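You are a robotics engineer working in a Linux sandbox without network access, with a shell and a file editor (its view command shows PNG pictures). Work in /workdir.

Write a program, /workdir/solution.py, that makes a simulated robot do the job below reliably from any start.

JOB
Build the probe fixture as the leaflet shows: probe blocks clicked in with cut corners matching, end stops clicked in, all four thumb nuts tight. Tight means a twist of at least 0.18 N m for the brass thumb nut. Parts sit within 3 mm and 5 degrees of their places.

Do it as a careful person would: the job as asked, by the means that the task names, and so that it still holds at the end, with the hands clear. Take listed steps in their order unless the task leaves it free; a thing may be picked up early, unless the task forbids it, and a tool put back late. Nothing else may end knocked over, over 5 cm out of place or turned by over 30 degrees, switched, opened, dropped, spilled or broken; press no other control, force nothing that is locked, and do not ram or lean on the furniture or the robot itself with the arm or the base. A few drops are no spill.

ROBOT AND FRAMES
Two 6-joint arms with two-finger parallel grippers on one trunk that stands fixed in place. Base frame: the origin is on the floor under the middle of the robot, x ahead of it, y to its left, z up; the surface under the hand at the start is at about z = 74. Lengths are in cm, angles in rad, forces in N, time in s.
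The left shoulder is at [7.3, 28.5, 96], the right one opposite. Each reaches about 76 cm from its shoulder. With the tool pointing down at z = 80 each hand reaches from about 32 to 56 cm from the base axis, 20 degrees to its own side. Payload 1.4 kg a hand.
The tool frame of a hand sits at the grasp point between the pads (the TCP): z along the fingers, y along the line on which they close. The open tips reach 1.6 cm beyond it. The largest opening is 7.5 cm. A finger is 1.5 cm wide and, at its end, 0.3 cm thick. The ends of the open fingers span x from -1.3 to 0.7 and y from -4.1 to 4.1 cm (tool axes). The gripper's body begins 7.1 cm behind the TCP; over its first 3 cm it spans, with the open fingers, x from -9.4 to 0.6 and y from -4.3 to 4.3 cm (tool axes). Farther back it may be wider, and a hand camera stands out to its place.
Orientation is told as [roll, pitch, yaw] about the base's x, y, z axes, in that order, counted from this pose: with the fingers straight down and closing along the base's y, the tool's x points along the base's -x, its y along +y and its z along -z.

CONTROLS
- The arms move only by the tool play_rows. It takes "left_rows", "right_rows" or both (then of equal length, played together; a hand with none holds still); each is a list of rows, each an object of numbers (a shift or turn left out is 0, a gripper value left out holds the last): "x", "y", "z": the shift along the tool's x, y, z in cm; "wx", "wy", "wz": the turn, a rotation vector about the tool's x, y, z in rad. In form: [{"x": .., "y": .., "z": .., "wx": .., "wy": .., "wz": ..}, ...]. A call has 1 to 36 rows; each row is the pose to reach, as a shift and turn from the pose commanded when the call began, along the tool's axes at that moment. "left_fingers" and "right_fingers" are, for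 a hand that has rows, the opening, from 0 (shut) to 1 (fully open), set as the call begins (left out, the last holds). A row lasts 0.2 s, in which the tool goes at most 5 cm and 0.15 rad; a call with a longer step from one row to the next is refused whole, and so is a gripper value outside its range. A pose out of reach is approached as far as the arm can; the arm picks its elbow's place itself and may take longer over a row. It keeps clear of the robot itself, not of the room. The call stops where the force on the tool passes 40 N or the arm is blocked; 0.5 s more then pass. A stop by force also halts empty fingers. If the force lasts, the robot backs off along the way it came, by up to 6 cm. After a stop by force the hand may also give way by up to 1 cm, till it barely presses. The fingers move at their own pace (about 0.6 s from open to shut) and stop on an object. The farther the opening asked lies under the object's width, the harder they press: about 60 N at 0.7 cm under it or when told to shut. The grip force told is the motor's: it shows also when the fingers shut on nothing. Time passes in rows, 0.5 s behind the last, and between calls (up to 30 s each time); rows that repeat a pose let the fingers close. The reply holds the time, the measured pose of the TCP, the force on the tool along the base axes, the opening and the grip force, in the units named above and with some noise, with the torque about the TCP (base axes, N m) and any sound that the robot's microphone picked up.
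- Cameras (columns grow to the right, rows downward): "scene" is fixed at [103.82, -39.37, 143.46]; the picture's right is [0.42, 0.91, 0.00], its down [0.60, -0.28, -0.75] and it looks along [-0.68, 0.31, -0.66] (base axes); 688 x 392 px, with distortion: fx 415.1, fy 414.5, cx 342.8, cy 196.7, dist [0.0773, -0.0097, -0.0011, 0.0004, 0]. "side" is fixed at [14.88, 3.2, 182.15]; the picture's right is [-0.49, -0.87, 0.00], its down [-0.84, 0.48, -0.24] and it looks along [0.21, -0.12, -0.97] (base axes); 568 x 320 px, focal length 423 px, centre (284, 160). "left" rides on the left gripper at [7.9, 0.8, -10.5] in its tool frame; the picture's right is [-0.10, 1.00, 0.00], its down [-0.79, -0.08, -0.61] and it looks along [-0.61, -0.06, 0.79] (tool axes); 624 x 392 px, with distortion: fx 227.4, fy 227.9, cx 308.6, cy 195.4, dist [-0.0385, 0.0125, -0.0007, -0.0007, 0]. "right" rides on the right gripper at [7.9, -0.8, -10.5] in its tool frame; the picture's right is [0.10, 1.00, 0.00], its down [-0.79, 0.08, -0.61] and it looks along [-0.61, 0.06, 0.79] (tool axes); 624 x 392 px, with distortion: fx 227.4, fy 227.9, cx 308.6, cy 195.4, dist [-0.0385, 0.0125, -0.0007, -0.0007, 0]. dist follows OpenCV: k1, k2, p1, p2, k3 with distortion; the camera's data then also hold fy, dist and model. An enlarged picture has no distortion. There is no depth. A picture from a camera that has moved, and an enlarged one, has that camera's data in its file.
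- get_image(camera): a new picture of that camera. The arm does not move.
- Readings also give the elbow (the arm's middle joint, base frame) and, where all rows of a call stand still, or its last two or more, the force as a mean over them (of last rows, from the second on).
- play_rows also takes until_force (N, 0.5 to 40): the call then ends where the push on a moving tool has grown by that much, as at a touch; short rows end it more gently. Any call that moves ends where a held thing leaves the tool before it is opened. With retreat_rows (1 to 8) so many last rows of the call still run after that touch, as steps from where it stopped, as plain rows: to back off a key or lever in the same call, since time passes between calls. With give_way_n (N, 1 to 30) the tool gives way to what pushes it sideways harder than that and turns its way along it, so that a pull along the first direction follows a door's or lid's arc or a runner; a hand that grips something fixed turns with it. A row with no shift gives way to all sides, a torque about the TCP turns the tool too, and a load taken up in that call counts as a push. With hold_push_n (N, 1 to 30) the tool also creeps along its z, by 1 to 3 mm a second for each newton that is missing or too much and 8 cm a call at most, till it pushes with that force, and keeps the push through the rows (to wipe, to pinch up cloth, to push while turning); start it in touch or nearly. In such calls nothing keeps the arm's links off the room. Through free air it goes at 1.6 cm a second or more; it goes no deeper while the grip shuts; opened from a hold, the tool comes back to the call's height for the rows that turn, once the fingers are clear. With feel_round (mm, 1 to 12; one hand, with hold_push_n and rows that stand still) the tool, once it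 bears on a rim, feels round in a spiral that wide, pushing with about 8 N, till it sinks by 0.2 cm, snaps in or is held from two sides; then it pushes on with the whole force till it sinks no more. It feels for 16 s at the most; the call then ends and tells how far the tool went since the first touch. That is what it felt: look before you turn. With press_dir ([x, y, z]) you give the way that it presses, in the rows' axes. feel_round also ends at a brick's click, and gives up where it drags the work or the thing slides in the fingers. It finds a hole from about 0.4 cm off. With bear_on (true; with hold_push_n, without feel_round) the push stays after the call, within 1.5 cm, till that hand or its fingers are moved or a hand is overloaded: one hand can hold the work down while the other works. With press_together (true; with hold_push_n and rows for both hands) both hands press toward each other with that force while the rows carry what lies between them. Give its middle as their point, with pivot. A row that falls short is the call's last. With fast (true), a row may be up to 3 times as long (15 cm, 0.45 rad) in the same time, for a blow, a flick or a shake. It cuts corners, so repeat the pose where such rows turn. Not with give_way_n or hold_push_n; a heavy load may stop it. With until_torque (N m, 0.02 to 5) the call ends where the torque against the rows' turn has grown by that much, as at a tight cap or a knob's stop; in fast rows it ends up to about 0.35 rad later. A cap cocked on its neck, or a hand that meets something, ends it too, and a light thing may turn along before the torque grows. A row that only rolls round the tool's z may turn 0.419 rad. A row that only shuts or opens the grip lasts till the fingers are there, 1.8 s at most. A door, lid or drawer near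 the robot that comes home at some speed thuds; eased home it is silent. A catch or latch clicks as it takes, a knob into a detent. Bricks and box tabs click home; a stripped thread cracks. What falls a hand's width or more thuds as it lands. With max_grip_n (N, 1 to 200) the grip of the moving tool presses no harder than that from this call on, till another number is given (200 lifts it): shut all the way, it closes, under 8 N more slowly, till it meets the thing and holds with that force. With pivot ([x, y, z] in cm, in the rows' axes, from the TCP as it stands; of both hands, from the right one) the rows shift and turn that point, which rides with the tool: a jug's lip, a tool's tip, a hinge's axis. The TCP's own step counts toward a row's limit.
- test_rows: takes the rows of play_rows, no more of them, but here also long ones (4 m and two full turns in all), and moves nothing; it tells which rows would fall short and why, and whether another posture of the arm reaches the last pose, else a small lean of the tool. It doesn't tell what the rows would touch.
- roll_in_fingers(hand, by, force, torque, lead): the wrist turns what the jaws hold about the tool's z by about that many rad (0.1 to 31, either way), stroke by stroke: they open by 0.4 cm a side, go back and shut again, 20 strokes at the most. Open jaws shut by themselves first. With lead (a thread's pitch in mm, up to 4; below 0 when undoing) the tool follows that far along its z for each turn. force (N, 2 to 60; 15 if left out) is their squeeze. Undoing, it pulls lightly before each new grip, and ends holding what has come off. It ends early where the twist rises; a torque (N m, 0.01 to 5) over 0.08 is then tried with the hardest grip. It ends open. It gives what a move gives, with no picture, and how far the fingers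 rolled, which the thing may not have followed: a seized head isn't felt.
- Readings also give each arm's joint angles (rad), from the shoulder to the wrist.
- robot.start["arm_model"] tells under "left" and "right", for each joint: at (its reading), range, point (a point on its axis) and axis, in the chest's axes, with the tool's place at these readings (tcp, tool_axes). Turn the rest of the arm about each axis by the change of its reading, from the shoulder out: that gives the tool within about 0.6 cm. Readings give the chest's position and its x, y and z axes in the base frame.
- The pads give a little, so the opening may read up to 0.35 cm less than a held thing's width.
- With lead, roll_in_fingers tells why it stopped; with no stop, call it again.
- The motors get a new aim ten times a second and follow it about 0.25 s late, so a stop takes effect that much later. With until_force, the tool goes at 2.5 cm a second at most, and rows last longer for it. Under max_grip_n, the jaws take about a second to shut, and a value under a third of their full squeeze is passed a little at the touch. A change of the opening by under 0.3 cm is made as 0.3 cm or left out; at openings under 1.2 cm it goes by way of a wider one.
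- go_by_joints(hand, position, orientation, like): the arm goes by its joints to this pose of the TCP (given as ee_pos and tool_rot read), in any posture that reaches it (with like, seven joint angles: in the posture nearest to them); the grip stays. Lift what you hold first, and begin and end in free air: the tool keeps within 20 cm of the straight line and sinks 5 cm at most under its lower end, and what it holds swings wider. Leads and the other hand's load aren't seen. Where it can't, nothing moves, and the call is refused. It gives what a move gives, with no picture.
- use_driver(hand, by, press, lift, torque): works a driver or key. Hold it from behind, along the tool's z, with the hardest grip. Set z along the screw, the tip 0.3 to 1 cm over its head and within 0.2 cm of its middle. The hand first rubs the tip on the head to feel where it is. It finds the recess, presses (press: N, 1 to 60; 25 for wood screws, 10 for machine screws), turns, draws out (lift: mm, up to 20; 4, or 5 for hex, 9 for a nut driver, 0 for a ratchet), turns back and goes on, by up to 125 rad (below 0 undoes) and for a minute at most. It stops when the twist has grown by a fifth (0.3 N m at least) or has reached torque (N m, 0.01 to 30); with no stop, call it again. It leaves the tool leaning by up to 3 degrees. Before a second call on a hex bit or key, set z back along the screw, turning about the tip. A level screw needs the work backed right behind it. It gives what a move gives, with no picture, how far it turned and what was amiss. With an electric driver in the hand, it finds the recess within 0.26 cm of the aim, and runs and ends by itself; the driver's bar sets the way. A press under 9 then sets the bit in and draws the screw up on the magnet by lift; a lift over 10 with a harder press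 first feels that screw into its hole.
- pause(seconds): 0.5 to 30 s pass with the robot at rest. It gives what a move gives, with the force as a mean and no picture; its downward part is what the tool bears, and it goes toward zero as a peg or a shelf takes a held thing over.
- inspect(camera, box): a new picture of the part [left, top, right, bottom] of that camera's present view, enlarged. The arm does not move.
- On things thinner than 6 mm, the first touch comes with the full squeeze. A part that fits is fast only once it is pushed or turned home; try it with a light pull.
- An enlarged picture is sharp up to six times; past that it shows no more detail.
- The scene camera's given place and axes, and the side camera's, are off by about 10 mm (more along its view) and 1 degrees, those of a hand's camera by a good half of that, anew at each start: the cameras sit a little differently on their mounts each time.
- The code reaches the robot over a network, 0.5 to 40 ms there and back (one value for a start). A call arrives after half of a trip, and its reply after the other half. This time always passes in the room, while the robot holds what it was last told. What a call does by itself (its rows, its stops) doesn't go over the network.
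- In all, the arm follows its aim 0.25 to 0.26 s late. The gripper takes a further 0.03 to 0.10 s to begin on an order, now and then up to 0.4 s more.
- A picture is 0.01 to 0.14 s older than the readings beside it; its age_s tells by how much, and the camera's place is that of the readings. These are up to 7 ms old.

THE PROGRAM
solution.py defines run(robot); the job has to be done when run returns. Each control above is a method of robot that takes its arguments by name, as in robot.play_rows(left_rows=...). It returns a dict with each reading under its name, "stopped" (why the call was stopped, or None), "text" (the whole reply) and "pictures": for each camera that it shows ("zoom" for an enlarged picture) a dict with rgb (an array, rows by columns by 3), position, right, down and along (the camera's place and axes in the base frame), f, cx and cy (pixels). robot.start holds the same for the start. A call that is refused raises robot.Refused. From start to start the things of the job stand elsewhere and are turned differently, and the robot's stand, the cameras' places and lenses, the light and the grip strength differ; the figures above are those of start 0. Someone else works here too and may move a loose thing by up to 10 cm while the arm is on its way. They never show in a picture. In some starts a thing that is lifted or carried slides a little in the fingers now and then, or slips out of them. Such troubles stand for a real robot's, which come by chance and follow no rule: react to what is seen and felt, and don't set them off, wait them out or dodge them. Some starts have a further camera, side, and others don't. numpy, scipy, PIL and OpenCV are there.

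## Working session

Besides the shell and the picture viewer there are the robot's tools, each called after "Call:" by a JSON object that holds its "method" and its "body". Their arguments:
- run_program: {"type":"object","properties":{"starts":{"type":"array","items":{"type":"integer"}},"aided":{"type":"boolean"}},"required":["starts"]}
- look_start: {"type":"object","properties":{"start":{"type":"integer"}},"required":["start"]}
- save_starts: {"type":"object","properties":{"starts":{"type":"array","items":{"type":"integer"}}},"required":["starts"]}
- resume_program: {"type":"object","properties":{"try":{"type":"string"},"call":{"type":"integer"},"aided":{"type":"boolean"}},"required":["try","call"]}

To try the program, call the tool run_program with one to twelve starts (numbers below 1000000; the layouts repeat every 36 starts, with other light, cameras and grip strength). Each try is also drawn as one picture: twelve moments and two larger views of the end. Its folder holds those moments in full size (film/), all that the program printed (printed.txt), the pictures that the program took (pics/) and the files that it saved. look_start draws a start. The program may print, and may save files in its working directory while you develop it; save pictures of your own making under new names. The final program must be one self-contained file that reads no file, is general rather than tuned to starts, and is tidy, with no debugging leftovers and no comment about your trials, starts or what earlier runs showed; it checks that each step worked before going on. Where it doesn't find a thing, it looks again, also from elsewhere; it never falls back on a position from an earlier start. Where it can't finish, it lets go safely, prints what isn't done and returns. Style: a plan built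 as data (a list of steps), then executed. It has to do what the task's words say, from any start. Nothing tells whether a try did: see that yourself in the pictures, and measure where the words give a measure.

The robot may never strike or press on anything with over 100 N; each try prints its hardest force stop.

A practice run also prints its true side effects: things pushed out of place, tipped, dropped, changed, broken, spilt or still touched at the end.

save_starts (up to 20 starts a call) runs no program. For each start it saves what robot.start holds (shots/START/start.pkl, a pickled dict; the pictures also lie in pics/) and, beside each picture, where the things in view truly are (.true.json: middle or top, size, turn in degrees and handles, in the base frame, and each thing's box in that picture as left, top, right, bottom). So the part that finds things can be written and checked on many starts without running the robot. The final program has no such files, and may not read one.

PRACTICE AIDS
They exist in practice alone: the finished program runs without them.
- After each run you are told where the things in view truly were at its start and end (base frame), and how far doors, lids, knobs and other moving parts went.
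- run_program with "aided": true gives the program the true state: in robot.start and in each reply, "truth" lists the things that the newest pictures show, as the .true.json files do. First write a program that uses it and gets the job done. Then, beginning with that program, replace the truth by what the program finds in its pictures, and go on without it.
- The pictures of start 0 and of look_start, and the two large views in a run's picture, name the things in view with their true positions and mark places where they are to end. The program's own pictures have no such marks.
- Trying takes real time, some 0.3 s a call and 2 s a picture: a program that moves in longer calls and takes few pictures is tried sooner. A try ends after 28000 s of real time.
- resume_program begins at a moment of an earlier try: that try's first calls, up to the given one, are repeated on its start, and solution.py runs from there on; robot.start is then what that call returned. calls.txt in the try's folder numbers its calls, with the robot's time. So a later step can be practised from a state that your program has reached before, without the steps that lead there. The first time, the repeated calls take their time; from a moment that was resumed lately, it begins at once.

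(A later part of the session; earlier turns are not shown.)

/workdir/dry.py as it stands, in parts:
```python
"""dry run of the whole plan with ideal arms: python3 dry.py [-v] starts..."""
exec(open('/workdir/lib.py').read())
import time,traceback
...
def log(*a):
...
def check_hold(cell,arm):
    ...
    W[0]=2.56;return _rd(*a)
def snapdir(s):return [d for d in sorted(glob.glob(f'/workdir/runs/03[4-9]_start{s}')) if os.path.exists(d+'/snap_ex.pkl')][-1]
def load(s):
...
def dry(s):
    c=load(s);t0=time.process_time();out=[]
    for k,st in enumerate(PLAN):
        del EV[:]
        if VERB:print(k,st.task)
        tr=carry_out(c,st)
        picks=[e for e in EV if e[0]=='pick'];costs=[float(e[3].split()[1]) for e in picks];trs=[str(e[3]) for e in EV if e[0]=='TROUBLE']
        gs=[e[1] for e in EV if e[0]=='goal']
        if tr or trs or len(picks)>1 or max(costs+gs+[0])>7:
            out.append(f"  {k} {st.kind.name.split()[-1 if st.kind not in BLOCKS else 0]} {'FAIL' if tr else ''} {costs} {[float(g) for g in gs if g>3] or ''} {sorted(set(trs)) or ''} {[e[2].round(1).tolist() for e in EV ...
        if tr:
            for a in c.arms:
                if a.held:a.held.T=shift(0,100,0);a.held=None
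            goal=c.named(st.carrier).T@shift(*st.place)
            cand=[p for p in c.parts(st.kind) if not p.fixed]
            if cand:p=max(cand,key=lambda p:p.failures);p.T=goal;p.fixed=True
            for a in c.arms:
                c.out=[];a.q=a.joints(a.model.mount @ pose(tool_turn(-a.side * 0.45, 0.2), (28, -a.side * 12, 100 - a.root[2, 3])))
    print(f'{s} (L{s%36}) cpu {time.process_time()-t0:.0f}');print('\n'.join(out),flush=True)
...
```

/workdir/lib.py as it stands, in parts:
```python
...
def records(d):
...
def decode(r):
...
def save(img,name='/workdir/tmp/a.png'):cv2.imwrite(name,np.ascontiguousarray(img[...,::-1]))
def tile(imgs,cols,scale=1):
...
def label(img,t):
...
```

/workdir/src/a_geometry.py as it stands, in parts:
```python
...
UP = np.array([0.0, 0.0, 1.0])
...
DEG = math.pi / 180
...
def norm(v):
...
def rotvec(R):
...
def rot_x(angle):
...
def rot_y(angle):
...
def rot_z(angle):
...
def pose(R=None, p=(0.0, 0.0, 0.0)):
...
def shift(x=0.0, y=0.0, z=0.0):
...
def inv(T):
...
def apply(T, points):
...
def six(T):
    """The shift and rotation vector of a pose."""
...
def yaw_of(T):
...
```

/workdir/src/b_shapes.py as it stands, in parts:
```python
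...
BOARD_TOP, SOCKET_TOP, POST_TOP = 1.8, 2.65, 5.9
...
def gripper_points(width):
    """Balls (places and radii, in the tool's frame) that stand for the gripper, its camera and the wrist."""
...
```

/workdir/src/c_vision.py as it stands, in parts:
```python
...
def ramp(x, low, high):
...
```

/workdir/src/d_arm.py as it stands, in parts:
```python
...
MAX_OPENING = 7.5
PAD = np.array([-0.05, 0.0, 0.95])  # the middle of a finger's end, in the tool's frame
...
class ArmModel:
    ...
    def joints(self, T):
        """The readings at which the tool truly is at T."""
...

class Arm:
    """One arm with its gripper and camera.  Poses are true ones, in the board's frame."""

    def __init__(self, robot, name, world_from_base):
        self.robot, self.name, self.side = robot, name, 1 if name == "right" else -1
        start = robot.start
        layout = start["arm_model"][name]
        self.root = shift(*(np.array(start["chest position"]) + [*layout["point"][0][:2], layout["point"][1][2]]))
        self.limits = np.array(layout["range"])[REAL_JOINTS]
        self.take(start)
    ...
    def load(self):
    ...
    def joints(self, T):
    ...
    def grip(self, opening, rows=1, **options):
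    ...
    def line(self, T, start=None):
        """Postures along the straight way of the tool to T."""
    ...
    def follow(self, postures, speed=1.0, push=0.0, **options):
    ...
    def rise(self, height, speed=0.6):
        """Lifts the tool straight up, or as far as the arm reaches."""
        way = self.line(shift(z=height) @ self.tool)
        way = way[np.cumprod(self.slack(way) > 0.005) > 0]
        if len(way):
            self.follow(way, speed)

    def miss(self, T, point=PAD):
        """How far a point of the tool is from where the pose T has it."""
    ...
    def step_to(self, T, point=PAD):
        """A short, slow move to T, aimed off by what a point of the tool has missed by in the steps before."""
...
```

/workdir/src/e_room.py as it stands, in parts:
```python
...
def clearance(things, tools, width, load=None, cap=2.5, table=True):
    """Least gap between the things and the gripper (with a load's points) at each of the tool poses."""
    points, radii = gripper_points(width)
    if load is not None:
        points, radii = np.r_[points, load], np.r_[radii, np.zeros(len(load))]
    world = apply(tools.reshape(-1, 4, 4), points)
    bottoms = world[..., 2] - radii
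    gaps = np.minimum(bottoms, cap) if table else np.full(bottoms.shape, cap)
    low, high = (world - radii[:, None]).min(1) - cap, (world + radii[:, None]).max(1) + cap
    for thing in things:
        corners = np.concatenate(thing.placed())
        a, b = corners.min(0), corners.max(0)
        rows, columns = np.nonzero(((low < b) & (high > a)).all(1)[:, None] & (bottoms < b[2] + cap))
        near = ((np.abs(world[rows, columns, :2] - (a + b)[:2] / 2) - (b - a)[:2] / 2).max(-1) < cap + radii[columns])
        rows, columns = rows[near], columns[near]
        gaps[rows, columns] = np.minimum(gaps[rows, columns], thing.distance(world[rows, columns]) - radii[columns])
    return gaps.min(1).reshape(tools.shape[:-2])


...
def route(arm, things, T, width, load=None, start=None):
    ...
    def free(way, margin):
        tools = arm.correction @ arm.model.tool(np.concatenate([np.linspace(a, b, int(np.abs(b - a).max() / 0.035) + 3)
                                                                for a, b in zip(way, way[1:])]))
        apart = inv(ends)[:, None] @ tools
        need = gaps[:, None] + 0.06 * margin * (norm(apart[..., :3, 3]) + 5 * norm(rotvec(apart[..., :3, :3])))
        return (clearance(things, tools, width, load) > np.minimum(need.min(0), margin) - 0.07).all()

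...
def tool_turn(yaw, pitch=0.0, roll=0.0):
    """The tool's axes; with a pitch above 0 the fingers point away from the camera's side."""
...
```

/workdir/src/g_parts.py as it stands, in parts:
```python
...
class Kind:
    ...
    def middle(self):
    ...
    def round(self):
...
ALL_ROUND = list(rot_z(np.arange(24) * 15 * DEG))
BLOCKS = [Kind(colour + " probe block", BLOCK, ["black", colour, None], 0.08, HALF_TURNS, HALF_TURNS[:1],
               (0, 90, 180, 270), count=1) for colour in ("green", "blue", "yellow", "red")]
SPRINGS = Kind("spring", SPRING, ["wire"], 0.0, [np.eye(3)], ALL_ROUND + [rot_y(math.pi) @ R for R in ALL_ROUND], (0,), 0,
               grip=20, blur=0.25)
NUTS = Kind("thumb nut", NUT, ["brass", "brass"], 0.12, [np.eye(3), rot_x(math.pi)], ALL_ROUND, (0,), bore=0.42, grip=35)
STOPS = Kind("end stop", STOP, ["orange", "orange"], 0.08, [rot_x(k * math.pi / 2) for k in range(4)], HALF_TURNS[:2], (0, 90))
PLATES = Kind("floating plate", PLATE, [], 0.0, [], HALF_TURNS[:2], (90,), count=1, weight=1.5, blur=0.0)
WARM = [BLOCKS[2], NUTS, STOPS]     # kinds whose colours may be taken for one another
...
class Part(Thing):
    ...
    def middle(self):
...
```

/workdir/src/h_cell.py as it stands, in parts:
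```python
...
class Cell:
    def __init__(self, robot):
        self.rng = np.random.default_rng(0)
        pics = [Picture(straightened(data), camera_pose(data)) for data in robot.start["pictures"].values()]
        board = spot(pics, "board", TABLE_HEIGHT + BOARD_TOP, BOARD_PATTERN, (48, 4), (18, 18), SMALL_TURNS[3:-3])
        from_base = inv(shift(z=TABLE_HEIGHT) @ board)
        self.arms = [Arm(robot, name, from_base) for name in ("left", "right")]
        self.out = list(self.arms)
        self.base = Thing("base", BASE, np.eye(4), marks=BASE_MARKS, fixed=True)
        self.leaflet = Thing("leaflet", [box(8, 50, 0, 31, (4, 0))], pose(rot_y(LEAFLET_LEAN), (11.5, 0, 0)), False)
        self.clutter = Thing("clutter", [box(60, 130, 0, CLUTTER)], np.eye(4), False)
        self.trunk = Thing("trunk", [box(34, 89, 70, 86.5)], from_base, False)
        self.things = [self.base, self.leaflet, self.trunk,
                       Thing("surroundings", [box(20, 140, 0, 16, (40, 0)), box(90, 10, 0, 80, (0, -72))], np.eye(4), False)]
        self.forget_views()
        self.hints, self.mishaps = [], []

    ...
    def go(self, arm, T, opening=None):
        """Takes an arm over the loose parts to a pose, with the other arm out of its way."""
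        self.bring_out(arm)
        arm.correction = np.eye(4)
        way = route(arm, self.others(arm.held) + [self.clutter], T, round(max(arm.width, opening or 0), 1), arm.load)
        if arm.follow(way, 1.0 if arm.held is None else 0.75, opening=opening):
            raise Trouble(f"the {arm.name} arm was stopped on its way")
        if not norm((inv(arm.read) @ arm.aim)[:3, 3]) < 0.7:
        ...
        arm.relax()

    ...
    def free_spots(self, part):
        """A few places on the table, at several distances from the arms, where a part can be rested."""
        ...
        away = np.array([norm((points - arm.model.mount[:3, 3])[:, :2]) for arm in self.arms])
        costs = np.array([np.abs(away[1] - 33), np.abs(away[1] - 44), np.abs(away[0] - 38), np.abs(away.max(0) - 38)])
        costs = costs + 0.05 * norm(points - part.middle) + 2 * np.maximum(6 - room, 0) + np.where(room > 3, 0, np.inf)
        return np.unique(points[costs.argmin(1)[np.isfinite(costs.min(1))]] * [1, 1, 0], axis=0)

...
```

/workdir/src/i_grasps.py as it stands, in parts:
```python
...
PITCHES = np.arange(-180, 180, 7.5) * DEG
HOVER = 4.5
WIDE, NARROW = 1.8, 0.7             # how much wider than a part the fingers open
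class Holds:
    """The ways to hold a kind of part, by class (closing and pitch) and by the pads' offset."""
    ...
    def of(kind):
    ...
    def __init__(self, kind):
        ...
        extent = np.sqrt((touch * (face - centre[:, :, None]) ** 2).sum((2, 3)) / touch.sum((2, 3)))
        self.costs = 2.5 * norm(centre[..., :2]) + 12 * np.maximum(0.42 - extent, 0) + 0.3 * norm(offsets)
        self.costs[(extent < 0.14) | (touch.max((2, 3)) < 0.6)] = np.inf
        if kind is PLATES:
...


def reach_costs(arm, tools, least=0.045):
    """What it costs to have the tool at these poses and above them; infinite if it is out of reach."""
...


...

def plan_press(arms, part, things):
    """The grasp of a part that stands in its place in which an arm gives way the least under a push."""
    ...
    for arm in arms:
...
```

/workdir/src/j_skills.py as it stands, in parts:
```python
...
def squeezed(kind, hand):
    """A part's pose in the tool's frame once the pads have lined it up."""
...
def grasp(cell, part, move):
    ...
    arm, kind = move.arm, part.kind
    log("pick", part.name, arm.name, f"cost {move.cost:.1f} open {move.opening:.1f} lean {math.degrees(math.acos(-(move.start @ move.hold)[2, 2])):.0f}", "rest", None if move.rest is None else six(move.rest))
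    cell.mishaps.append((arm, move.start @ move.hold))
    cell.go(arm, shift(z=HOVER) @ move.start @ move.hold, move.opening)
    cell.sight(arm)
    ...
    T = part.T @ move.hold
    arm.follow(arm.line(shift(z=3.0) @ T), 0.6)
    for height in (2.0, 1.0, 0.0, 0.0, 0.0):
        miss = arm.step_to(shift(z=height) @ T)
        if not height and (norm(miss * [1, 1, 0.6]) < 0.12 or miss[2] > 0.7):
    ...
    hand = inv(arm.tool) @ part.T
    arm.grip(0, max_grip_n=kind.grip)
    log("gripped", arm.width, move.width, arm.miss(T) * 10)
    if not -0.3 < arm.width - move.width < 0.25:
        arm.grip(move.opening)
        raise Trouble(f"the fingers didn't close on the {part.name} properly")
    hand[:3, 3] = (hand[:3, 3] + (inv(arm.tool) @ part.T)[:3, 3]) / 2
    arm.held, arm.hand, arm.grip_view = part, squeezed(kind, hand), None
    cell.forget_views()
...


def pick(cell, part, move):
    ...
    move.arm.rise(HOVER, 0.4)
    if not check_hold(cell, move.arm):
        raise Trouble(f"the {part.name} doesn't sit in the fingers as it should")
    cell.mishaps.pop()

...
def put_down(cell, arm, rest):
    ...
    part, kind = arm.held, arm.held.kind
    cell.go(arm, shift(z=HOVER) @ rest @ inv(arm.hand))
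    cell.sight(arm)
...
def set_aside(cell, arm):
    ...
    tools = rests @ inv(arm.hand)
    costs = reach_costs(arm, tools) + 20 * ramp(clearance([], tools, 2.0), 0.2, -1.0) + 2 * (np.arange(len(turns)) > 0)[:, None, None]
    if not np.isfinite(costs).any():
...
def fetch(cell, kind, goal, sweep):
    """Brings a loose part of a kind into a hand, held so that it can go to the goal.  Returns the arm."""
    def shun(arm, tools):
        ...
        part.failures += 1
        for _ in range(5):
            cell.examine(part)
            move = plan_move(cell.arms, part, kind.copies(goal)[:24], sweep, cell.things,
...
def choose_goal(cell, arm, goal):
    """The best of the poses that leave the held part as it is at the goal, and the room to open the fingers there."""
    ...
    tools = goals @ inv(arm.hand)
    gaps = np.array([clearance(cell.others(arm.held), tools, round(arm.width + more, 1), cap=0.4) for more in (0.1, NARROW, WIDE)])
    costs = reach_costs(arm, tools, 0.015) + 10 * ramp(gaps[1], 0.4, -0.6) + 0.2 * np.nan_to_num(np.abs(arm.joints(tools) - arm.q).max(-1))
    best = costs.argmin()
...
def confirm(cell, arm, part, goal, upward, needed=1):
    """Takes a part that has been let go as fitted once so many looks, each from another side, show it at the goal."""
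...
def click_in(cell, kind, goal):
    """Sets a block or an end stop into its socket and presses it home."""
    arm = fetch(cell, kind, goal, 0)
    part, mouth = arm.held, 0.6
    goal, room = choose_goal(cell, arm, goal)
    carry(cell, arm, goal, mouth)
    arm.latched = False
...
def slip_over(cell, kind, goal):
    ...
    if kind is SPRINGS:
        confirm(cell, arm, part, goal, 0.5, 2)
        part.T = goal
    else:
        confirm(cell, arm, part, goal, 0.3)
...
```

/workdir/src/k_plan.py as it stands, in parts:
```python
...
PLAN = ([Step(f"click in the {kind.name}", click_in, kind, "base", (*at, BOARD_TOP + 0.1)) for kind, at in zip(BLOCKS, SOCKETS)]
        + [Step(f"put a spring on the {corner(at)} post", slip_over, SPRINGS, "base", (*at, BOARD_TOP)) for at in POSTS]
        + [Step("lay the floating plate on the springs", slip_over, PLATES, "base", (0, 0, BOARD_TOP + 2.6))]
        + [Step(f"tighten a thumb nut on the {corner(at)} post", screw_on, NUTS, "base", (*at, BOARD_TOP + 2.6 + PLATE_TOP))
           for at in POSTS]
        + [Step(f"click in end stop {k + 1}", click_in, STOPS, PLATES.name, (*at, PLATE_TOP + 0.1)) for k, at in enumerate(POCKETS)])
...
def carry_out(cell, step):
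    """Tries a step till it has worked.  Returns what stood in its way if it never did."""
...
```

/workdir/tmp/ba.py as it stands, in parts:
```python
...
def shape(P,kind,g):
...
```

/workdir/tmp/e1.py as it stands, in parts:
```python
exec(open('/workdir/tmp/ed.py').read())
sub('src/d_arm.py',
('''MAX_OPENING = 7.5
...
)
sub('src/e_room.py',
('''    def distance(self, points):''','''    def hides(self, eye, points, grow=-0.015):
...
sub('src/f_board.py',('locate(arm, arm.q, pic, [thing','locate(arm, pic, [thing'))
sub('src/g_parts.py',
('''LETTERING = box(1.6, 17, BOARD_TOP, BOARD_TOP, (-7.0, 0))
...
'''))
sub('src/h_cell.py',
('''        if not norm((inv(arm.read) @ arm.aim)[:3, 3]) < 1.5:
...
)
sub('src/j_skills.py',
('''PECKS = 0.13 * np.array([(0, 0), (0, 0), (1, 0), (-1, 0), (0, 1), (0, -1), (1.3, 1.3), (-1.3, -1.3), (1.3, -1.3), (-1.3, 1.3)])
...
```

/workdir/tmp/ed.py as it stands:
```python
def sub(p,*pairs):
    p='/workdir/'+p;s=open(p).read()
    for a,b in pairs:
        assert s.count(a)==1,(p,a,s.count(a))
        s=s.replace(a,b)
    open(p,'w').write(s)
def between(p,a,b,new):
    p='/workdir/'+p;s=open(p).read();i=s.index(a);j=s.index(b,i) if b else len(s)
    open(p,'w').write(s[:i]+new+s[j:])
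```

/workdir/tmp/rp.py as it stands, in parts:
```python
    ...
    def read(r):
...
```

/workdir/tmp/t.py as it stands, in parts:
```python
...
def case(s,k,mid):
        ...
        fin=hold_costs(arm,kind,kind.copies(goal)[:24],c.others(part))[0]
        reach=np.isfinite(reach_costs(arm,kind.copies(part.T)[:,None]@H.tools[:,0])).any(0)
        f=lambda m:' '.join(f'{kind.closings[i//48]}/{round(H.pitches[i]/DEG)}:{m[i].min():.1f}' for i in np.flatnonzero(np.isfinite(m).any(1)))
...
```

View /workdir/tmp/a.png

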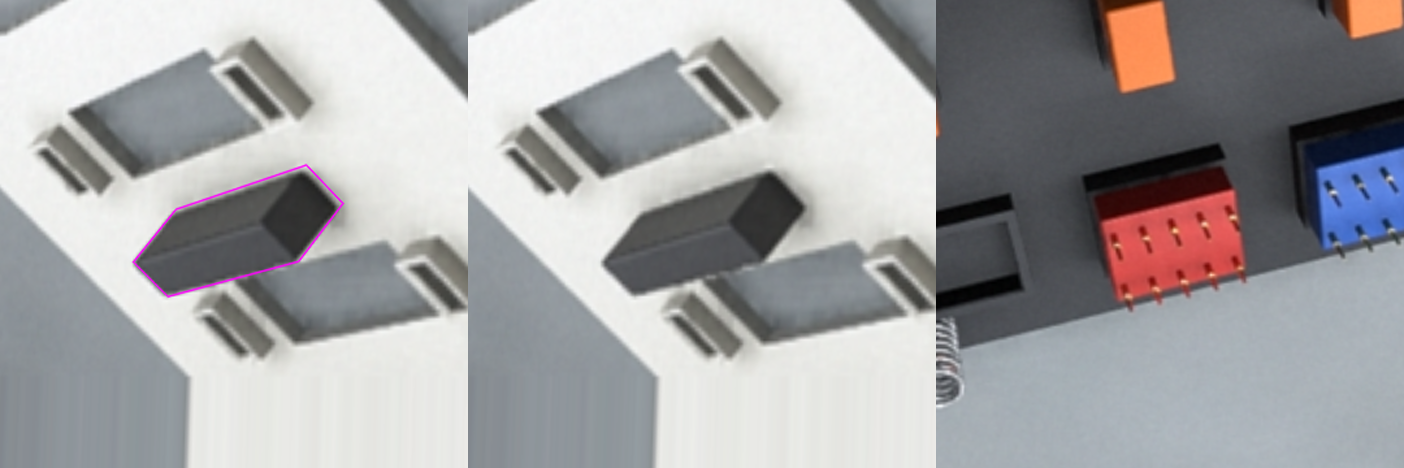

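```bash
cd /workdir && cp -r src old/src_0700 && python3 - <<'E'
import sys; sys.path.insert(0,'tmp')
from ed import *
between('src/i_grasps.py','def reach_costs(','def plan_press','''def reach_costs(arm, tools, things, least=0.045):
    """What it costs to have the tool at these poses and above them; infinite if it can't get there."""
    hover = above(tools, HOVER)
    slack = np.minimum(arm.slack(arm.joints(tools)), arm.slack(arm.joints(hover)))
    lean = np.arccos(np.clip(-tools[..., 2, 2], -1, 1))
    good = np.asarray((slack > least) & (lean < 1.25))
    costs = np.where(good, 2.5 * ramp(slack, 0.25, 0.04) ** 2 + 1.5 * lean ** 2, np.inf)
    costs[good] += squeeze_costs(clearance(things, hover[good], 3.5, cap=1.5), 0.1, 1.5)
    return costs


def squeeze_costs(gaps, least, ample):
    return np.where(gaps > least, 5 * ramp(gaps, ample, least) ** 2, np.inf)


def room_costs(things, tools, width, tight=np.inf):
    """What it costs that the fingers at these poses have little room to open; and how far they may open.

    `tight` is the cost of having no room to open at all.
    """
    gaps = np.minimum.accumulate([clearance(things, tools, width + more, cap=0.5) for more in (-0.2, NARROW, WIDE)])
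    costs = squeeze_costs(gaps, -0.05, 0.45) + [[tight], [0.8], [0]]
    return costs.min(0), width + np.where(costs[2] <= costs[1], WIDE, NARROW)


def rest_costs(arm, tools, things):
    """What it costs to let go of a part, or to take it, in the open with the tool at these poses."""
    costs = reach_costs(arm, tools, things)
    good = np.isfinite(costs)
    costs[good] += squeeze_costs(clearance(things, tools[good], 4.5, cap=1.0, table=False), 0.2, 1.0)
    return costs


def hold_costs(arm, kind, poses, things, sweep=0, tight=np.inf):
    """For each hold, at the best of these poses of the part: its cost, that pose's index, the opening.

    With a sweep, the arm has to reach so many further poses in a row as well.
    """
    holds = Holds.of(kind)
    nominal = poses[:, None] @ holds.tools[:, 0]
    good, reach = (np.abs(nominal[..., 2, 1]) < 0.6) & (nominal[..., 2, 2] < -0.3), np.full(nominal.shape[:2], np.inf)
    good[good] = clearance([], nominal[good], 2.0) > -0.9
    reach[good] = reach_costs(arm, nominal[good], things)
    reach = np.max([np.roll(reach, k, 0) for k in range(sweep + 1)], 0)
    costs = reach[:, :, None] + np.where(np.isfinite(holds.costs), 0, np.inf)
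    openings = np.zeros(costs.shape)
    for width in np.unique(holds.widths):
        index = np.nonzero(np.isfinite(costs) & (holds.widths == width)[:, None])
        room, openings[index] = room_costs(things, poses[index[0]] @ holds.tools[index[1:]], width, tight)
        costs[index] += room
    best = costs.argmin(0)
    return costs.min(0), best, np.take_along_axis(openings, best[None], 0)[0]


def rested(kind, R, spot):
    """Poses of a part that is turned by R and touches the table, with its middle over the spots."""
    low = (kind.corners @ np.swapaxes(R, -1, -2))[..., 2].min(-1)
    return pose(R, np.asarray(spot) - (R @ kind.middle) * [1, 1, 0] - low[..., None] * UP)


@dataclass
class Move:
    """One pick and put.  `hold` is the tool's pose in the part's frame; without `rest` the part goes to its place."""
    cost: float
    arm: Arm
    start: np.ndarray
    hold: np.ndarray
    width: float
    opening: float
    rest: np.ndarray = None
    askew: bool = False     # whether the fingers merely nip the part, wherever they can


class Rests:
    """The ways to rest a part on the table, by side, spot and yaw, and the cost that is still to come from each.

    A part may be let go tipped by a few steps of pitch, from where it falls onto its side.
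    """

    TIPS = np.array([0, -1, 1, -2, 2, -3, 3])

    def __init__(self, arms, kind, spots, things, finish):
        self.kind, self.spots, holds = kind, spots, Holds.of(kind)
        self.sides = np.array([np.eye(3), rot_y(math.pi / 2), rot_y(-math.pi / 2)] + [rot_y(math.pi)] * (kind in (NUTS, STOPS))
                              + [rot_x(k * math.pi / 2) for k in (1, -1) if not kind.round])
        self.poses = rested(kind, (np.array(ALL_ROUND) @ self.sides[:, None])[:, None], spots[:, None]).reshape(len(self.sides), -1, 4, 4)
        level = np.abs((self.poses[:, :1] @ holds.tools[:, 0])[..., 2, 1:2]) < 0.1
        table = np.where(level, squeeze_costs(clearance([], self.poses[:, :1, None] @ holds.tools, 2.0, cap=0.5), 0.05, 0.45), np.inf)
        self.reach = np.full((len(arms), *self.poses.shape[:2], len(holds.tools)), np.inf)
        for (a, arm), (side, classes) in itertools.product(enumerate(arms), enumerate(np.isfinite(table + holds.costs).any(-1))):
            self.reach[a, side][:, classes] = rest_costs(arm, self.poses[side][:, None] @ holds.tools[classes, 0], things)
        taking = self.reach.copy()
        for side in np.flatnonzero(np.abs(self.sides[:, 2, 2]) > 0.5) if kind.round else ():
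            taking[:, side] = self.reach[:, side].reshape(len(arms), len(spots), len(ALL_ROUND), -1).min(2).repeat(len(ALL_ROUND), 1)
        tips, onward = self.TIPS[:5 if kind in (SPRINGS, STOPS) else 7], finish
        for _ in range(4):
            self.value = (taking + (table + holds.costs + onward[:, None]).min(-1)[:, :, None]).min((0, 3)) + 3
            putting = (self.reach + self.value[:, :, None]).min(2)[..., None] + table
            self.costs = np.array([putting[:, :, self.tipped(np.arange(len(holds.tools)), tip)] + 0.45 * tip ** 2 for tip in tips])
            onward = np.minimum(finish, self.costs.min((0, 2)))

    @staticmethod
    def tipped(c, tip):
        return c - c % len(PITCHES) + (c + tip) % len(PITCHES)

    def best_for(self, a, c, k):
        """The pose in which arm a best lets go of the part that it has in the hold of class c and offset k."""
        tools = Holds.of(self.kind).tools[:, k, :3, :3]
        tip, side = np.unravel_index(np.argmin(self.costs[:, a, :, c, k]), (len(self.costs), len(self.sides)))
        landing = self.tipped(c, self.TIPS[tip])
        node = np.argmin(self.reach[a, side, :, landing] + self.value[side])
        return rested(self.kind, self.poses[side, node, :3, :3] @ tools[landing] @ tools[c].T, self.spots[node // len(ALL_ROUND)])

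    def as_it_lies(self, T):
        """Rests for a part that keeps the attitude that it has at T, and the cost still to come from each."""
        turns = self.kind.copies(T)[:, None, :3, :3] @ np.swapaxes(self.sides, 1, 2)
        copy, side = np.unravel_index(turns[..., 2, 2].argmax(), turns.shape[:2])
        R = np.array(ALL_ROUND) @ rot_z(-yaw_of(turns[copy, side])) @ T[:3, :3]
        return rested(self.kind, R, self.spots[:, None]).reshape(-1, 4, 4), self.value[side]


def nips(part, count=2500):
    """Tool poses that nip a part without regard to its faces; the widths nipped and spanned, and how poor each nip is."""
    rng, kind = np.random.default_rng(0), part.kind
    R = tool_turn(rng.uniform(-math.pi, math.pi, count), rng.uniform(-0.9, 0.7, count), rng.uniform(-0.9, 0.9, count))
    tools = pose(R, part.middle + rng.normal(0.35 * UP, 0.25, (count, 3)) - R @ PAD)
    points = apply(inv(tools) @ part.T, kind.points)
    x, y, z = np.moveaxis(points, -1, 0)
    between = (z < 1.5) & (x < 0.6) & (x + 1.6 - z > -0.7)
    ends = [np.where(between, side * y, -9) for side in (1, -1)]
    weights = np.array([np.exp((end - end.max(1, keepdims=True)) / 0.05) for end in ends])[..., None]
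    high, low = (weights * points).sum(2) / weights.sum(2)
    centre, tools = (high + low) / 2, tools @ pose(p=(high + low) / 2 * [0, 1, 0])
    across = np.abs(R[:, :, 1] @ part.T[:3, :3])
    aligned = np.maximum(norm(across[:, :2]), across[:, 2] * (kind is NUTS)) if kind.round else across.max(1)
    costs = 12 * (norm((high - low)[:, ::2]) / (high - low)[:, 1].clip(0.1)) ** 2 + 12 * (1 - aligned) \\
        + 3 * ramp(between.mean(1), 0.55, 0.15) + 2 * norm((apply(inv(tools), part.middle[None])[:, 0] - centre)[:, ::2]) ** 2
    on_pins = (weights[..., 0] * (kind.points[:, 2] > kind.solids[kind.main][:, 2].max() + 0.01)).max((0, 2)) > 0.01
    spans = 2 * np.where(z < 2.0, np.abs(y - centre[:, 1:2]), 0).max(1)
    return tools, (high - low)[:, 1], np.ceil(spans / 0.3) * 0.3, np.where(on_pins | (between.mean(1) < 0.15), np.inf, costs)


def plan_nip(arms, part, things, rests, shun):
    """The best way to merely nip a part that is hard to get at, and to take it into the open."""
    tools, widths, spans, poorness = nips(part)
    poses, values = rests.as_it_lies(part.T)
    moves = [Move(np.inf, arms[0], part.T, tools[0], 0, 0)]
    for arm in arms:
        costs, openings = poorness + reach_costs(arm, tools, things) + shun(arm, tools), spans.copy()
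        for span in np.unique(spans):
            good = np.isfinite(costs) & (spans == span)
            room, openings[good] = room_costs(things, tools[good], span)
            costs[good] += room
        for k in np.argsort(costs)[:min(5, np.isfinite(costs).sum())]:
            hold = inv(part.T) @ tools[k]
            total = costs[k] + values + rest_costs(arm, poses @ hold, things) + 8 * ramp(clearance([], poses @ hold, spans[k]), 0.1, -0.6)
            moves.append(Move(total.min() + 2, arm, part.T, hold, widths[k], openings[k], poses[total.argmin()], True))
    return min(moves, key=lambda move: move.cost)


def plan_move(arms, part, goals, sweep, things, spots, shun):
    """The first move of the cheapest way to get a part to one of the goal poses, resting it on the table if need be."""
    kind, holds = part.kind, Holds.of(part.kind)
    copies, others = kind.copies(part.T), [thing for thing in things if thing is not part]
    now, which, openings = (np.array(a) for a in zip(*[hold_costs(arm, kind, copies, others) for arm in arms]))
    now = now + holds.costs + np.array([shun(arm, copies[i] @ holds.tools) for arm, i in zip(arms, which)])
    finish = np.array([hold_costs(arm, kind, goals, others, sweep, 2.0 if kind in BLOCKS else np.inf)[0] for arm in arms]) \\
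        + 1.5 * holds.pitches[:, None] ** 2

    def move(costs):
        index = np.unravel_index(np.argmin(costs), costs.shape)
        return Move(costs[index], arms[index[0]], copies[which[index]], holds.tools[index[1:]], holds.widths[index[1]],
                    openings[index]), index

    best = move(now + finish)[0]
    if best.cost < 7 or not len(spots) or not np.isfinite(finish).any():
        return best
    rests = Rests(arms, kind, spots, others, finish)
    detour, index = move(now + rests.costs.min((0, 2)))
    if detour.cost < best.cost:
        best = replace(detour, rest=rests.best_for(*index))
    return best if best.cost < 11 else min(best, plan_nip(arms, part, others, rests, shun), key=lambda move: move.cost)


''')
sub('src/i_grasps.py',('+ 0.3 * norm(offsets)\n','+ 0.3 * norm(offsets) \\\n            + 4 * (self.widths > MAX_OPENING - WIDE)[:, None]\n'))
sub('src/g_parts.py',('HALF_TURNS[:2], (90,), count=1','HALF_TURNS[:2], (0, 90), count=1'))
sub('src/e_room.py',('''    points, radii = gripper_points(width)
''','''    if tools.size > 16 * 500:
        flat = tools.reshape(-1, 4, 4)
        return np.concatenate([clearance(things, flat[k:k + 500], width, load, cap, table)
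                               for k in range(0, len(flat), 500)]).reshape(tools.shape[:-2])
    points, radii = gripper_points(width)
'''))
sub('src/d_arm.py',('''class Arm:
''','''def above(tools, height):
    """Tool poses drawn back by a height, as steeply as open fingers can slide off what lies between them."""
    across = tools[..., :3, 1]
    way = UP - across * across[..., 2:]
    return pose(p=height * way / np.maximum(way[..., 2:], 0.4)) @ tools


class Arm:
'''),
('''        """Lifts the tool straight up, or as far as the arm reaches."""
        way = self.line(shift(z=height) @ self.tool)
''','''        """Lifts the tool by a height, or as far as the arm reaches."""
        way = self.line(shift(z=height) @ self.tool if self.held else above(self.tool, height))
'''))
sub('src/h_cell.py',('''        costs = np.array([np.abs(away[1] - 33), np.abs(away[1] - 44), np.abs(away[0] - 38), np.abs(away.max(0) - 38)])
        costs = costs + 0.05 * norm(points - part.middle) + 2 * np.maximum(6 - room, 0) + np.where(room > 3, 0, np.inf)
''','''        costs = np.array([np.abs(away[k] - far) for k in (0, 1) for far in (32, 44)] + [np.abs(away.max(0) - far) for far in (36, 46)])
        costs = costs + 0.05 * norm(points - part.middle) + 2 * np.maximum(6 - room, 0) + np.where(room > 2, 0, np.inf)
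'''))
sub('src/j_skills.py',
('''"rest", None if move.rest is None else six(move.rest))''','''"rest", None if move.rest is None else six(move.rest), "askew" * move.askew)'''),
('cell.go(arm, shift(z=HOVER) @ move.start @ move.hold, move.opening)','cell.go(arm, above(move.start @ move.hold, HOVER), move.opening)'),
('arm.follow(arm.line(shift(z=3.0) @ T), 0.6)','arm.follow(arm.line(above(T, 3.0)), 0.6)'),
('miss = arm.step_to(shift(z=height) @ T)','miss = arm.step_to(above(T, height))'),
('''    arm.grip(0, max_grip_n=kind.grip)
    log("gripped", arm.width, move.width, arm.miss(T) * 10)
    if not -0.3 < arm.width - move.width < 0.25:
''','''    arm.grip(0, max_grip_n=15 if move.askew else kind.grip)
    log("gripped", arm.width, move.width, arm.miss(T) * 10)
    if not (arm.width > 0.8 if move.askew else -0.3 < arm.width - move.width < 0.25):
'''),
('part, squeezed(kind, hand), None','part, hand if move.askew else squeezed(kind, hand), None'),
('    if not check_hold(cell, move.arm):\n','    if not move.askew and not check_hold(cell, move.arm):\n'),
('cell.go(arm, shift(z=HOVER) @ rest @ inv(arm.hand))','cell.go(arm, above(rest @ inv(arm.hand), HOVER))'),
('costs = reach_costs(arm, tools) + 20','costs = rest_costs(arm, tools, cell.others(arm.held)) + 20'),
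('for _ in range(5):\n            cell.examine','for _ in range(7):\n            cell.examine'),
('for more in (0.1, NARROW, WIDE)])\n    costs = reach_costs(arm, tools, 0.015)','for more in (0.0, NARROW, WIDE)])\n    costs = reach_costs(arm, tools, cell.others(arm.held), 0.015)'),
('''    arm = fetch(cell, kind, goal, 0)
    part, mouth = arm.held, POST_TOP - goal[2, 3]
    goal, room = choose_goal(cell, arm, goal)
''','''    fall = 1.5 * (kind is SPRINGS)      # a spring slides down the last of its post by itself
    arm = fetch(cell, kind, shift(z=fall) @ goal, 0)
    goal, room = choose_goal(cell, arm, shift(z=fall) @ goal)
    part, mouth = arm.held, POST_TOP - goal[2, 3]
'''),
('''        confirm(cell, arm, part, goal, 0.5, 2)
        part.T = goal
''','''        confirm(cell, arm, part, shift(z=-fall) @ goal, 0.5, 2)
        part.T = shift(z=-fall) @ goal
'''))
E
sed -i 's/costs=\[float(e\[3\].split()\[1\]) for e in picks\]/costs=[float(e[3].split()[1])*(-1 if e[-1] else 1) for e in picks]/' dry.py
time ./dryall 43 49 68 57
```

```text
43 rst] + way, margin):
                                                 ~~~~^^^^^^^^^^^^^^^^^^^^^^^
  File "/workdir/src/e_room.py", line 89, in free
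    need = gaps[:, None] + 0.06 * margin * (norm(apart[..., :3, 3]) + 5 * norm(rotvec(apart[..., :3, :3])))
                                                                               ~~~~~~^^^^^^^^^^^^^^^^^^^^
  File "/workdir/src/a_geometry.py", line 48, in rotvec
    return Rotation.from_matrix(R).as_rotvec()
           ~~~~~~~~~~~~~~~~~~~~^^^
  File "scipy/spatial/transform/_rotation.pyx", line 1128, in scipy.spatial.transform._rotation.Rotation.from_matrix
ValueError: Expected `matrix` to have shape (3, 3) or (N, 3, 3), got (2, 14, 3, 3)
49 rst] + way, margin):
                                                 ~~~~^^^^^^^^^^^^^^^^^^^^^^^
  File "/workdir/src/e_room.py", line 89, in free
    need = gaps[:, None] + 0.06 * margin * (norm(apart[..., :3, 3]) + 5 * norm(rotvec(apart[..., :3, :3])))
                                                                               ~~~~~~^^^^^^^^^^^^^^^^^^^^
  File "/workdir/src/a_geometry.py", line 48, in rotvec
    return Rotation.from_matrix(R).as_rotvec()
           ~~~~~~~~~~~~~~~~~~~~^^^
  File "scipy/spatial/transform/_rotation.pyx", line 1128, in scipy.spatial.transform._rotation.Rotation.from_matrix
ValueError: Expected `matrix` to have shape (3, 3) or (N, 3, 3), got (2, 22, 3, 3)
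68 rst] + way, margin):
                                                 ~~~~^^^^^^^^^^^^^^^^^^^^^^^
  File "/workdir/src/e_room.py", line 89, in free
    need = gaps[:, None] + 0.06 * margin * (norm(apart[..., :3, 3]) + 5 * norm(rotvec(apart[..., :3, :3])))
                                                                               ~~~~~~^^^^^^^^^^^^^^^^^^^^
  File "/workdir/src/a_geometry.py", line 48, in rotvec
    return Rotation.from_matrix(R).as_rotvec()
           ~~~~~~~~~~~~~~~~~~~~^^^
  File "scipy/spatial/transform/_rotation.pyx", line 1128, in scipy.spatial.transform._rotation.Rotation.from_matrix
ValueError: Expected `matrix` to have shape (3, 3) or (N, 3, 3), got (2, 29, 3, 3)
57 rst] + way, margin):
                                                 ~~~~^^^^^^^^^^^^^^^^^^^^^^^
  File "/workdir/src/e_room.py", line 89, in free
    need = gaps[:, None] + 0.06 * margin * (norm(apart[..., :3, 3]) + 5 * norm(rotvec(apart[..., :3, :3])))
                                                                               ~~~~~~^^^^^^^^^^^^^^^^^^^^
  File "/workdir/src/a_geometry.py", line 48, in rotvec
    return Rotation.from_matrix(R).as_rotvec()
           ~~~~~~~~~~~~~~~~~~~~^^^
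  File "scipy/spatial/transform/_rotation.pyx", line 1128, in scipy.spatial.transform._rotation.Rotation.from_matrix
ValueError: Expected `matrix` to have shape (3, 3) or (N, 3, 3), got (2, 96, 3, 3)
real	0m8.740s
user	0m14.968s
sys	0m0.457s
```

```bash
cd /workdir && python3 - <<'E'
import sys; sys.path.insert(0,'tmp')
from ed import *
sub('src/e_room.py',('''        apart = inv(ends)[:, None] @ tools
        need = gaps[:, None] + 0.06 * margin * (norm(apart[..., :3, 3]) + 5 * norm(rotvec(apart[..., :3, :3])))
''','''        apart = (tools - ends[:, None])[..., :3, :]
        need = gaps[:, None] + 0.06 * margin * (norm(apart[..., 3]) + 3.5 * norm(norm(apart[..., :3])))
'''))
E
time ./dryall 43 49 68 57
```

```text
43 (L7) cpu 112
  0 green FAIL [14.5, 17.5]  ['no free way found'] 
  3 red  [4.1, 0.5]   
  4 spring  [12.8, 7.4]   
  13 stop  [-18.7, 9.0, 0.3]   
  16 stop  [-19.3, 9.4, 0.7]   
49 (L13) cpu 80
  1 blue  [7.1, 2.7]   
  2 yellow  [-13.0, 2.7]   
  3 red  [8.5] [8.2]  
  5 spring  [-18.3, 2.6]   
  7 spring  [-17.7, 1.4]   
68 (L32) cpu 60
  0 green  [4.9, 1.0]   
  1 blue  [7.1, 0.6]   
  3 red  [11.8, 6.9] [8.1]  
  15 stop  [4.3, 0.5]   
57 (L21) cpu 84
  12 nut FAIL []  ['no way was found to take a thumb nut to its place'] [[-12.9, -12.6, 0.5]]
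real	3m18.772s
user	5m35.368s
sys	0m1.515s
```

```bash
cd /workdir && cat > tmp/t2.py <<'E'
exec(open('/workdir/tmp/t.py').read().split("if __name__")[0])
VERB=True
c=load(43)
_route=route
def route(arm,things,T,width,load=None,start=None):
    try:return _route(arm,things,T,width,load,start)
    except Trouble:
        print('NOWAY',six(arm.tool),arm.q,six(T),arm.joints(T))
        for t in things:
            g=clearance([t],np.array([arm.tool,T]),width,load,table=False)
            if g.min()<2.4:print(t.name,t.T[:3,3],g)
        raise
ATTEMPTS=1
print(carry_out(c,PLAN[0]))
c,part=case(57,12,[-12.9,-12.6,.5])
H=Holds.of(NUTS);goal=shift(*PLAN[12].place);others=c.others(part)
fin=np.array([hold_costs(a,NUTS,NUTS.copies(goal),others,5)[0] for a in c.arms])+1.5*H.pitches[:,None]**2
R=Rests(c.arms,NUTS,c.free_spots(part),others,fin)
print(R.spots,R.value.min(1))
for s in range(4):print(s,[round(H.pitches[i]/DEG) for i in np.flatnonzero(np.isfinite(R.reach[:,s]).any((0,1)))])
print(H.costs.min(1))
E
OMP_NUM_THREADS=1 python3 tmp/t2.py
```

```text
    pick green probe block right cost 14.5 open 5.2 lean 45 rest None 
NOWAY [ 14.32 -31.16  10.07   1.15   2.26  -0.56] [-0.02  0.91  1.12  0.71  2.2   0.77] [ 24.27 -33.39   7.06   0.75   2.26  -0.31] [-0.09  1.16  0.86  0.37  1.97  0.37]
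surroundings [0. 0. 0.] [ 2.5  -0.52]
clutter [0. 0. 0.] [2.5  2.14]
    TROUBLE click in the green probe block - no free way found
no free way found
== 57 thumb nut [-12.87 -12.65   0.53] [-0. -0. -1.] 179.12088661109036Traceback (most recent call last):
  File "/workdir/tmp/t2.py", line 15, in <module>
    c,part=case(57,12,[-12.9,-12.6,.5])
           ~~~~^^^^^^^^^^^^^^^^^^^^^^^^
  File "<string>", line 17, in case
TypeError: reach_costs() missing 1 required positional argument: 'things'
```

```bash
cd /workdir && sed -i 's/reach_costs(arm,kind.copies(part.T)\[:,None\]@H.tools\[:,0\])/reach_costs(arm,kind.copies(part.T)[:,None]@H.tools[:,0],[])/' tmp/t.py && python3 - <<'E'
import sys; sys.path.insert(0,'tmp')
from ed import *
sub('src/h_cell.py',('round(max(arm.width, opening or 0), 1), arm.load)','round(min(opening or arm.width, MAX_OPENING), 1), arm.load)'))
exec(open('/workdir/lib.py').read())
ims=[]
for s in (43,52,68,45):
    d=sorted(glob.glob(f'runs/03[4-9]_start{s}'))[-1]
    r=decode(next(records(d))[2])
    ims.append(label(r['pictures']['scene']['rgb'].copy(),s))
save(tile(ims,2))
E
OMP_NUM_THREADS=1 python3 tmp/t2.py
```

```text
    pick green probe block right cost 14.5 open 5.2 lean 45 rest None 
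    down [0. 0. 0.]
    gripped 3.4 3.4 [-0.06  0.   -0.04]
    goal 3.4 [0.18 0.18 0.18] lean 45 slack 0.75
    above [-0.01  0.01 -0.  ] [-0.03 -0.03 10.48]
    touched [0. 0.] [-0.03 -0.03  2.48]
None
== 57 thumb nut [-12.87 -12.65   0.53] [-0. -0. -1.] 179.12088661109036
left dist 48.8 reach 16 now 0/-180:5.8 0/-172:5.0 0/-165:6.3 
     finish 0/-45:7.2 0/-38:1.8 0/-30:1.7 0/-22:1.5 0/-15:1.4 0/-7:1.3 0/0:1.2 0/7:1.3 0/15:1.4 0/22:1.5 0/30:1.7 0/38:1.8 0/45:2.1 0/52:2.4 0/60:2.8 0/68:3.3
right dist 26.1 reach 16 now 0/-180:3.9 0/-172:5.0 0/-165:6.2 0/165:6.2 0/172:5.0 
     finish 0/-60:5.7 0/-52:2.8 0/-45:2.1 0/-38:1.8 0/-30:1.7 0/-22:1.5 0/-15:1.4 0/-7:1.3 0/0:1.2 0/7:1.3 0/15:1.4 0/22:1.5 0/30:1.7 0/38:1.8 0/45:2.1 0/52:2.4 0/60:2.8 0/68:4.2
[[ -7. -47.   0.]
 [ -5.  19.   0.]
 [ -3.  21.   0.]
 [  5. -49.   0.]
 [ 11.  35.   0.]] [ 4.24 10.22 12.22   inf]
0 [-38, -30, -22, -15, -7, 0, 7, 15, 22, 30, 38, 45, 52]
1 [60, 68, 75, 82, 90, 98, 105, 112, 120, 128, 135]
2 [-120, -112, -105, -98, -90, -82, -75, -68, -60, -52, -45]
3 [-180, -172, 172]
[1.21 1.21 1.21 1.21 1.21 1.2  1.17 1.16 1.19 1.21 1.21 1.21 1.21 1.24 1.24 1.22 1.19 1.16 1.17 1.2  1.24 1.24 1.24 1.24 1.24 1.24 1.24 1.24 1.24 1.2  1.17 1.16 1.19 1.22 1.24 1.26 1.26 1.26 1.24
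 1.22 1.19 1.16 1.17 1.2  1.21 1.21 1.21 1.21]
```

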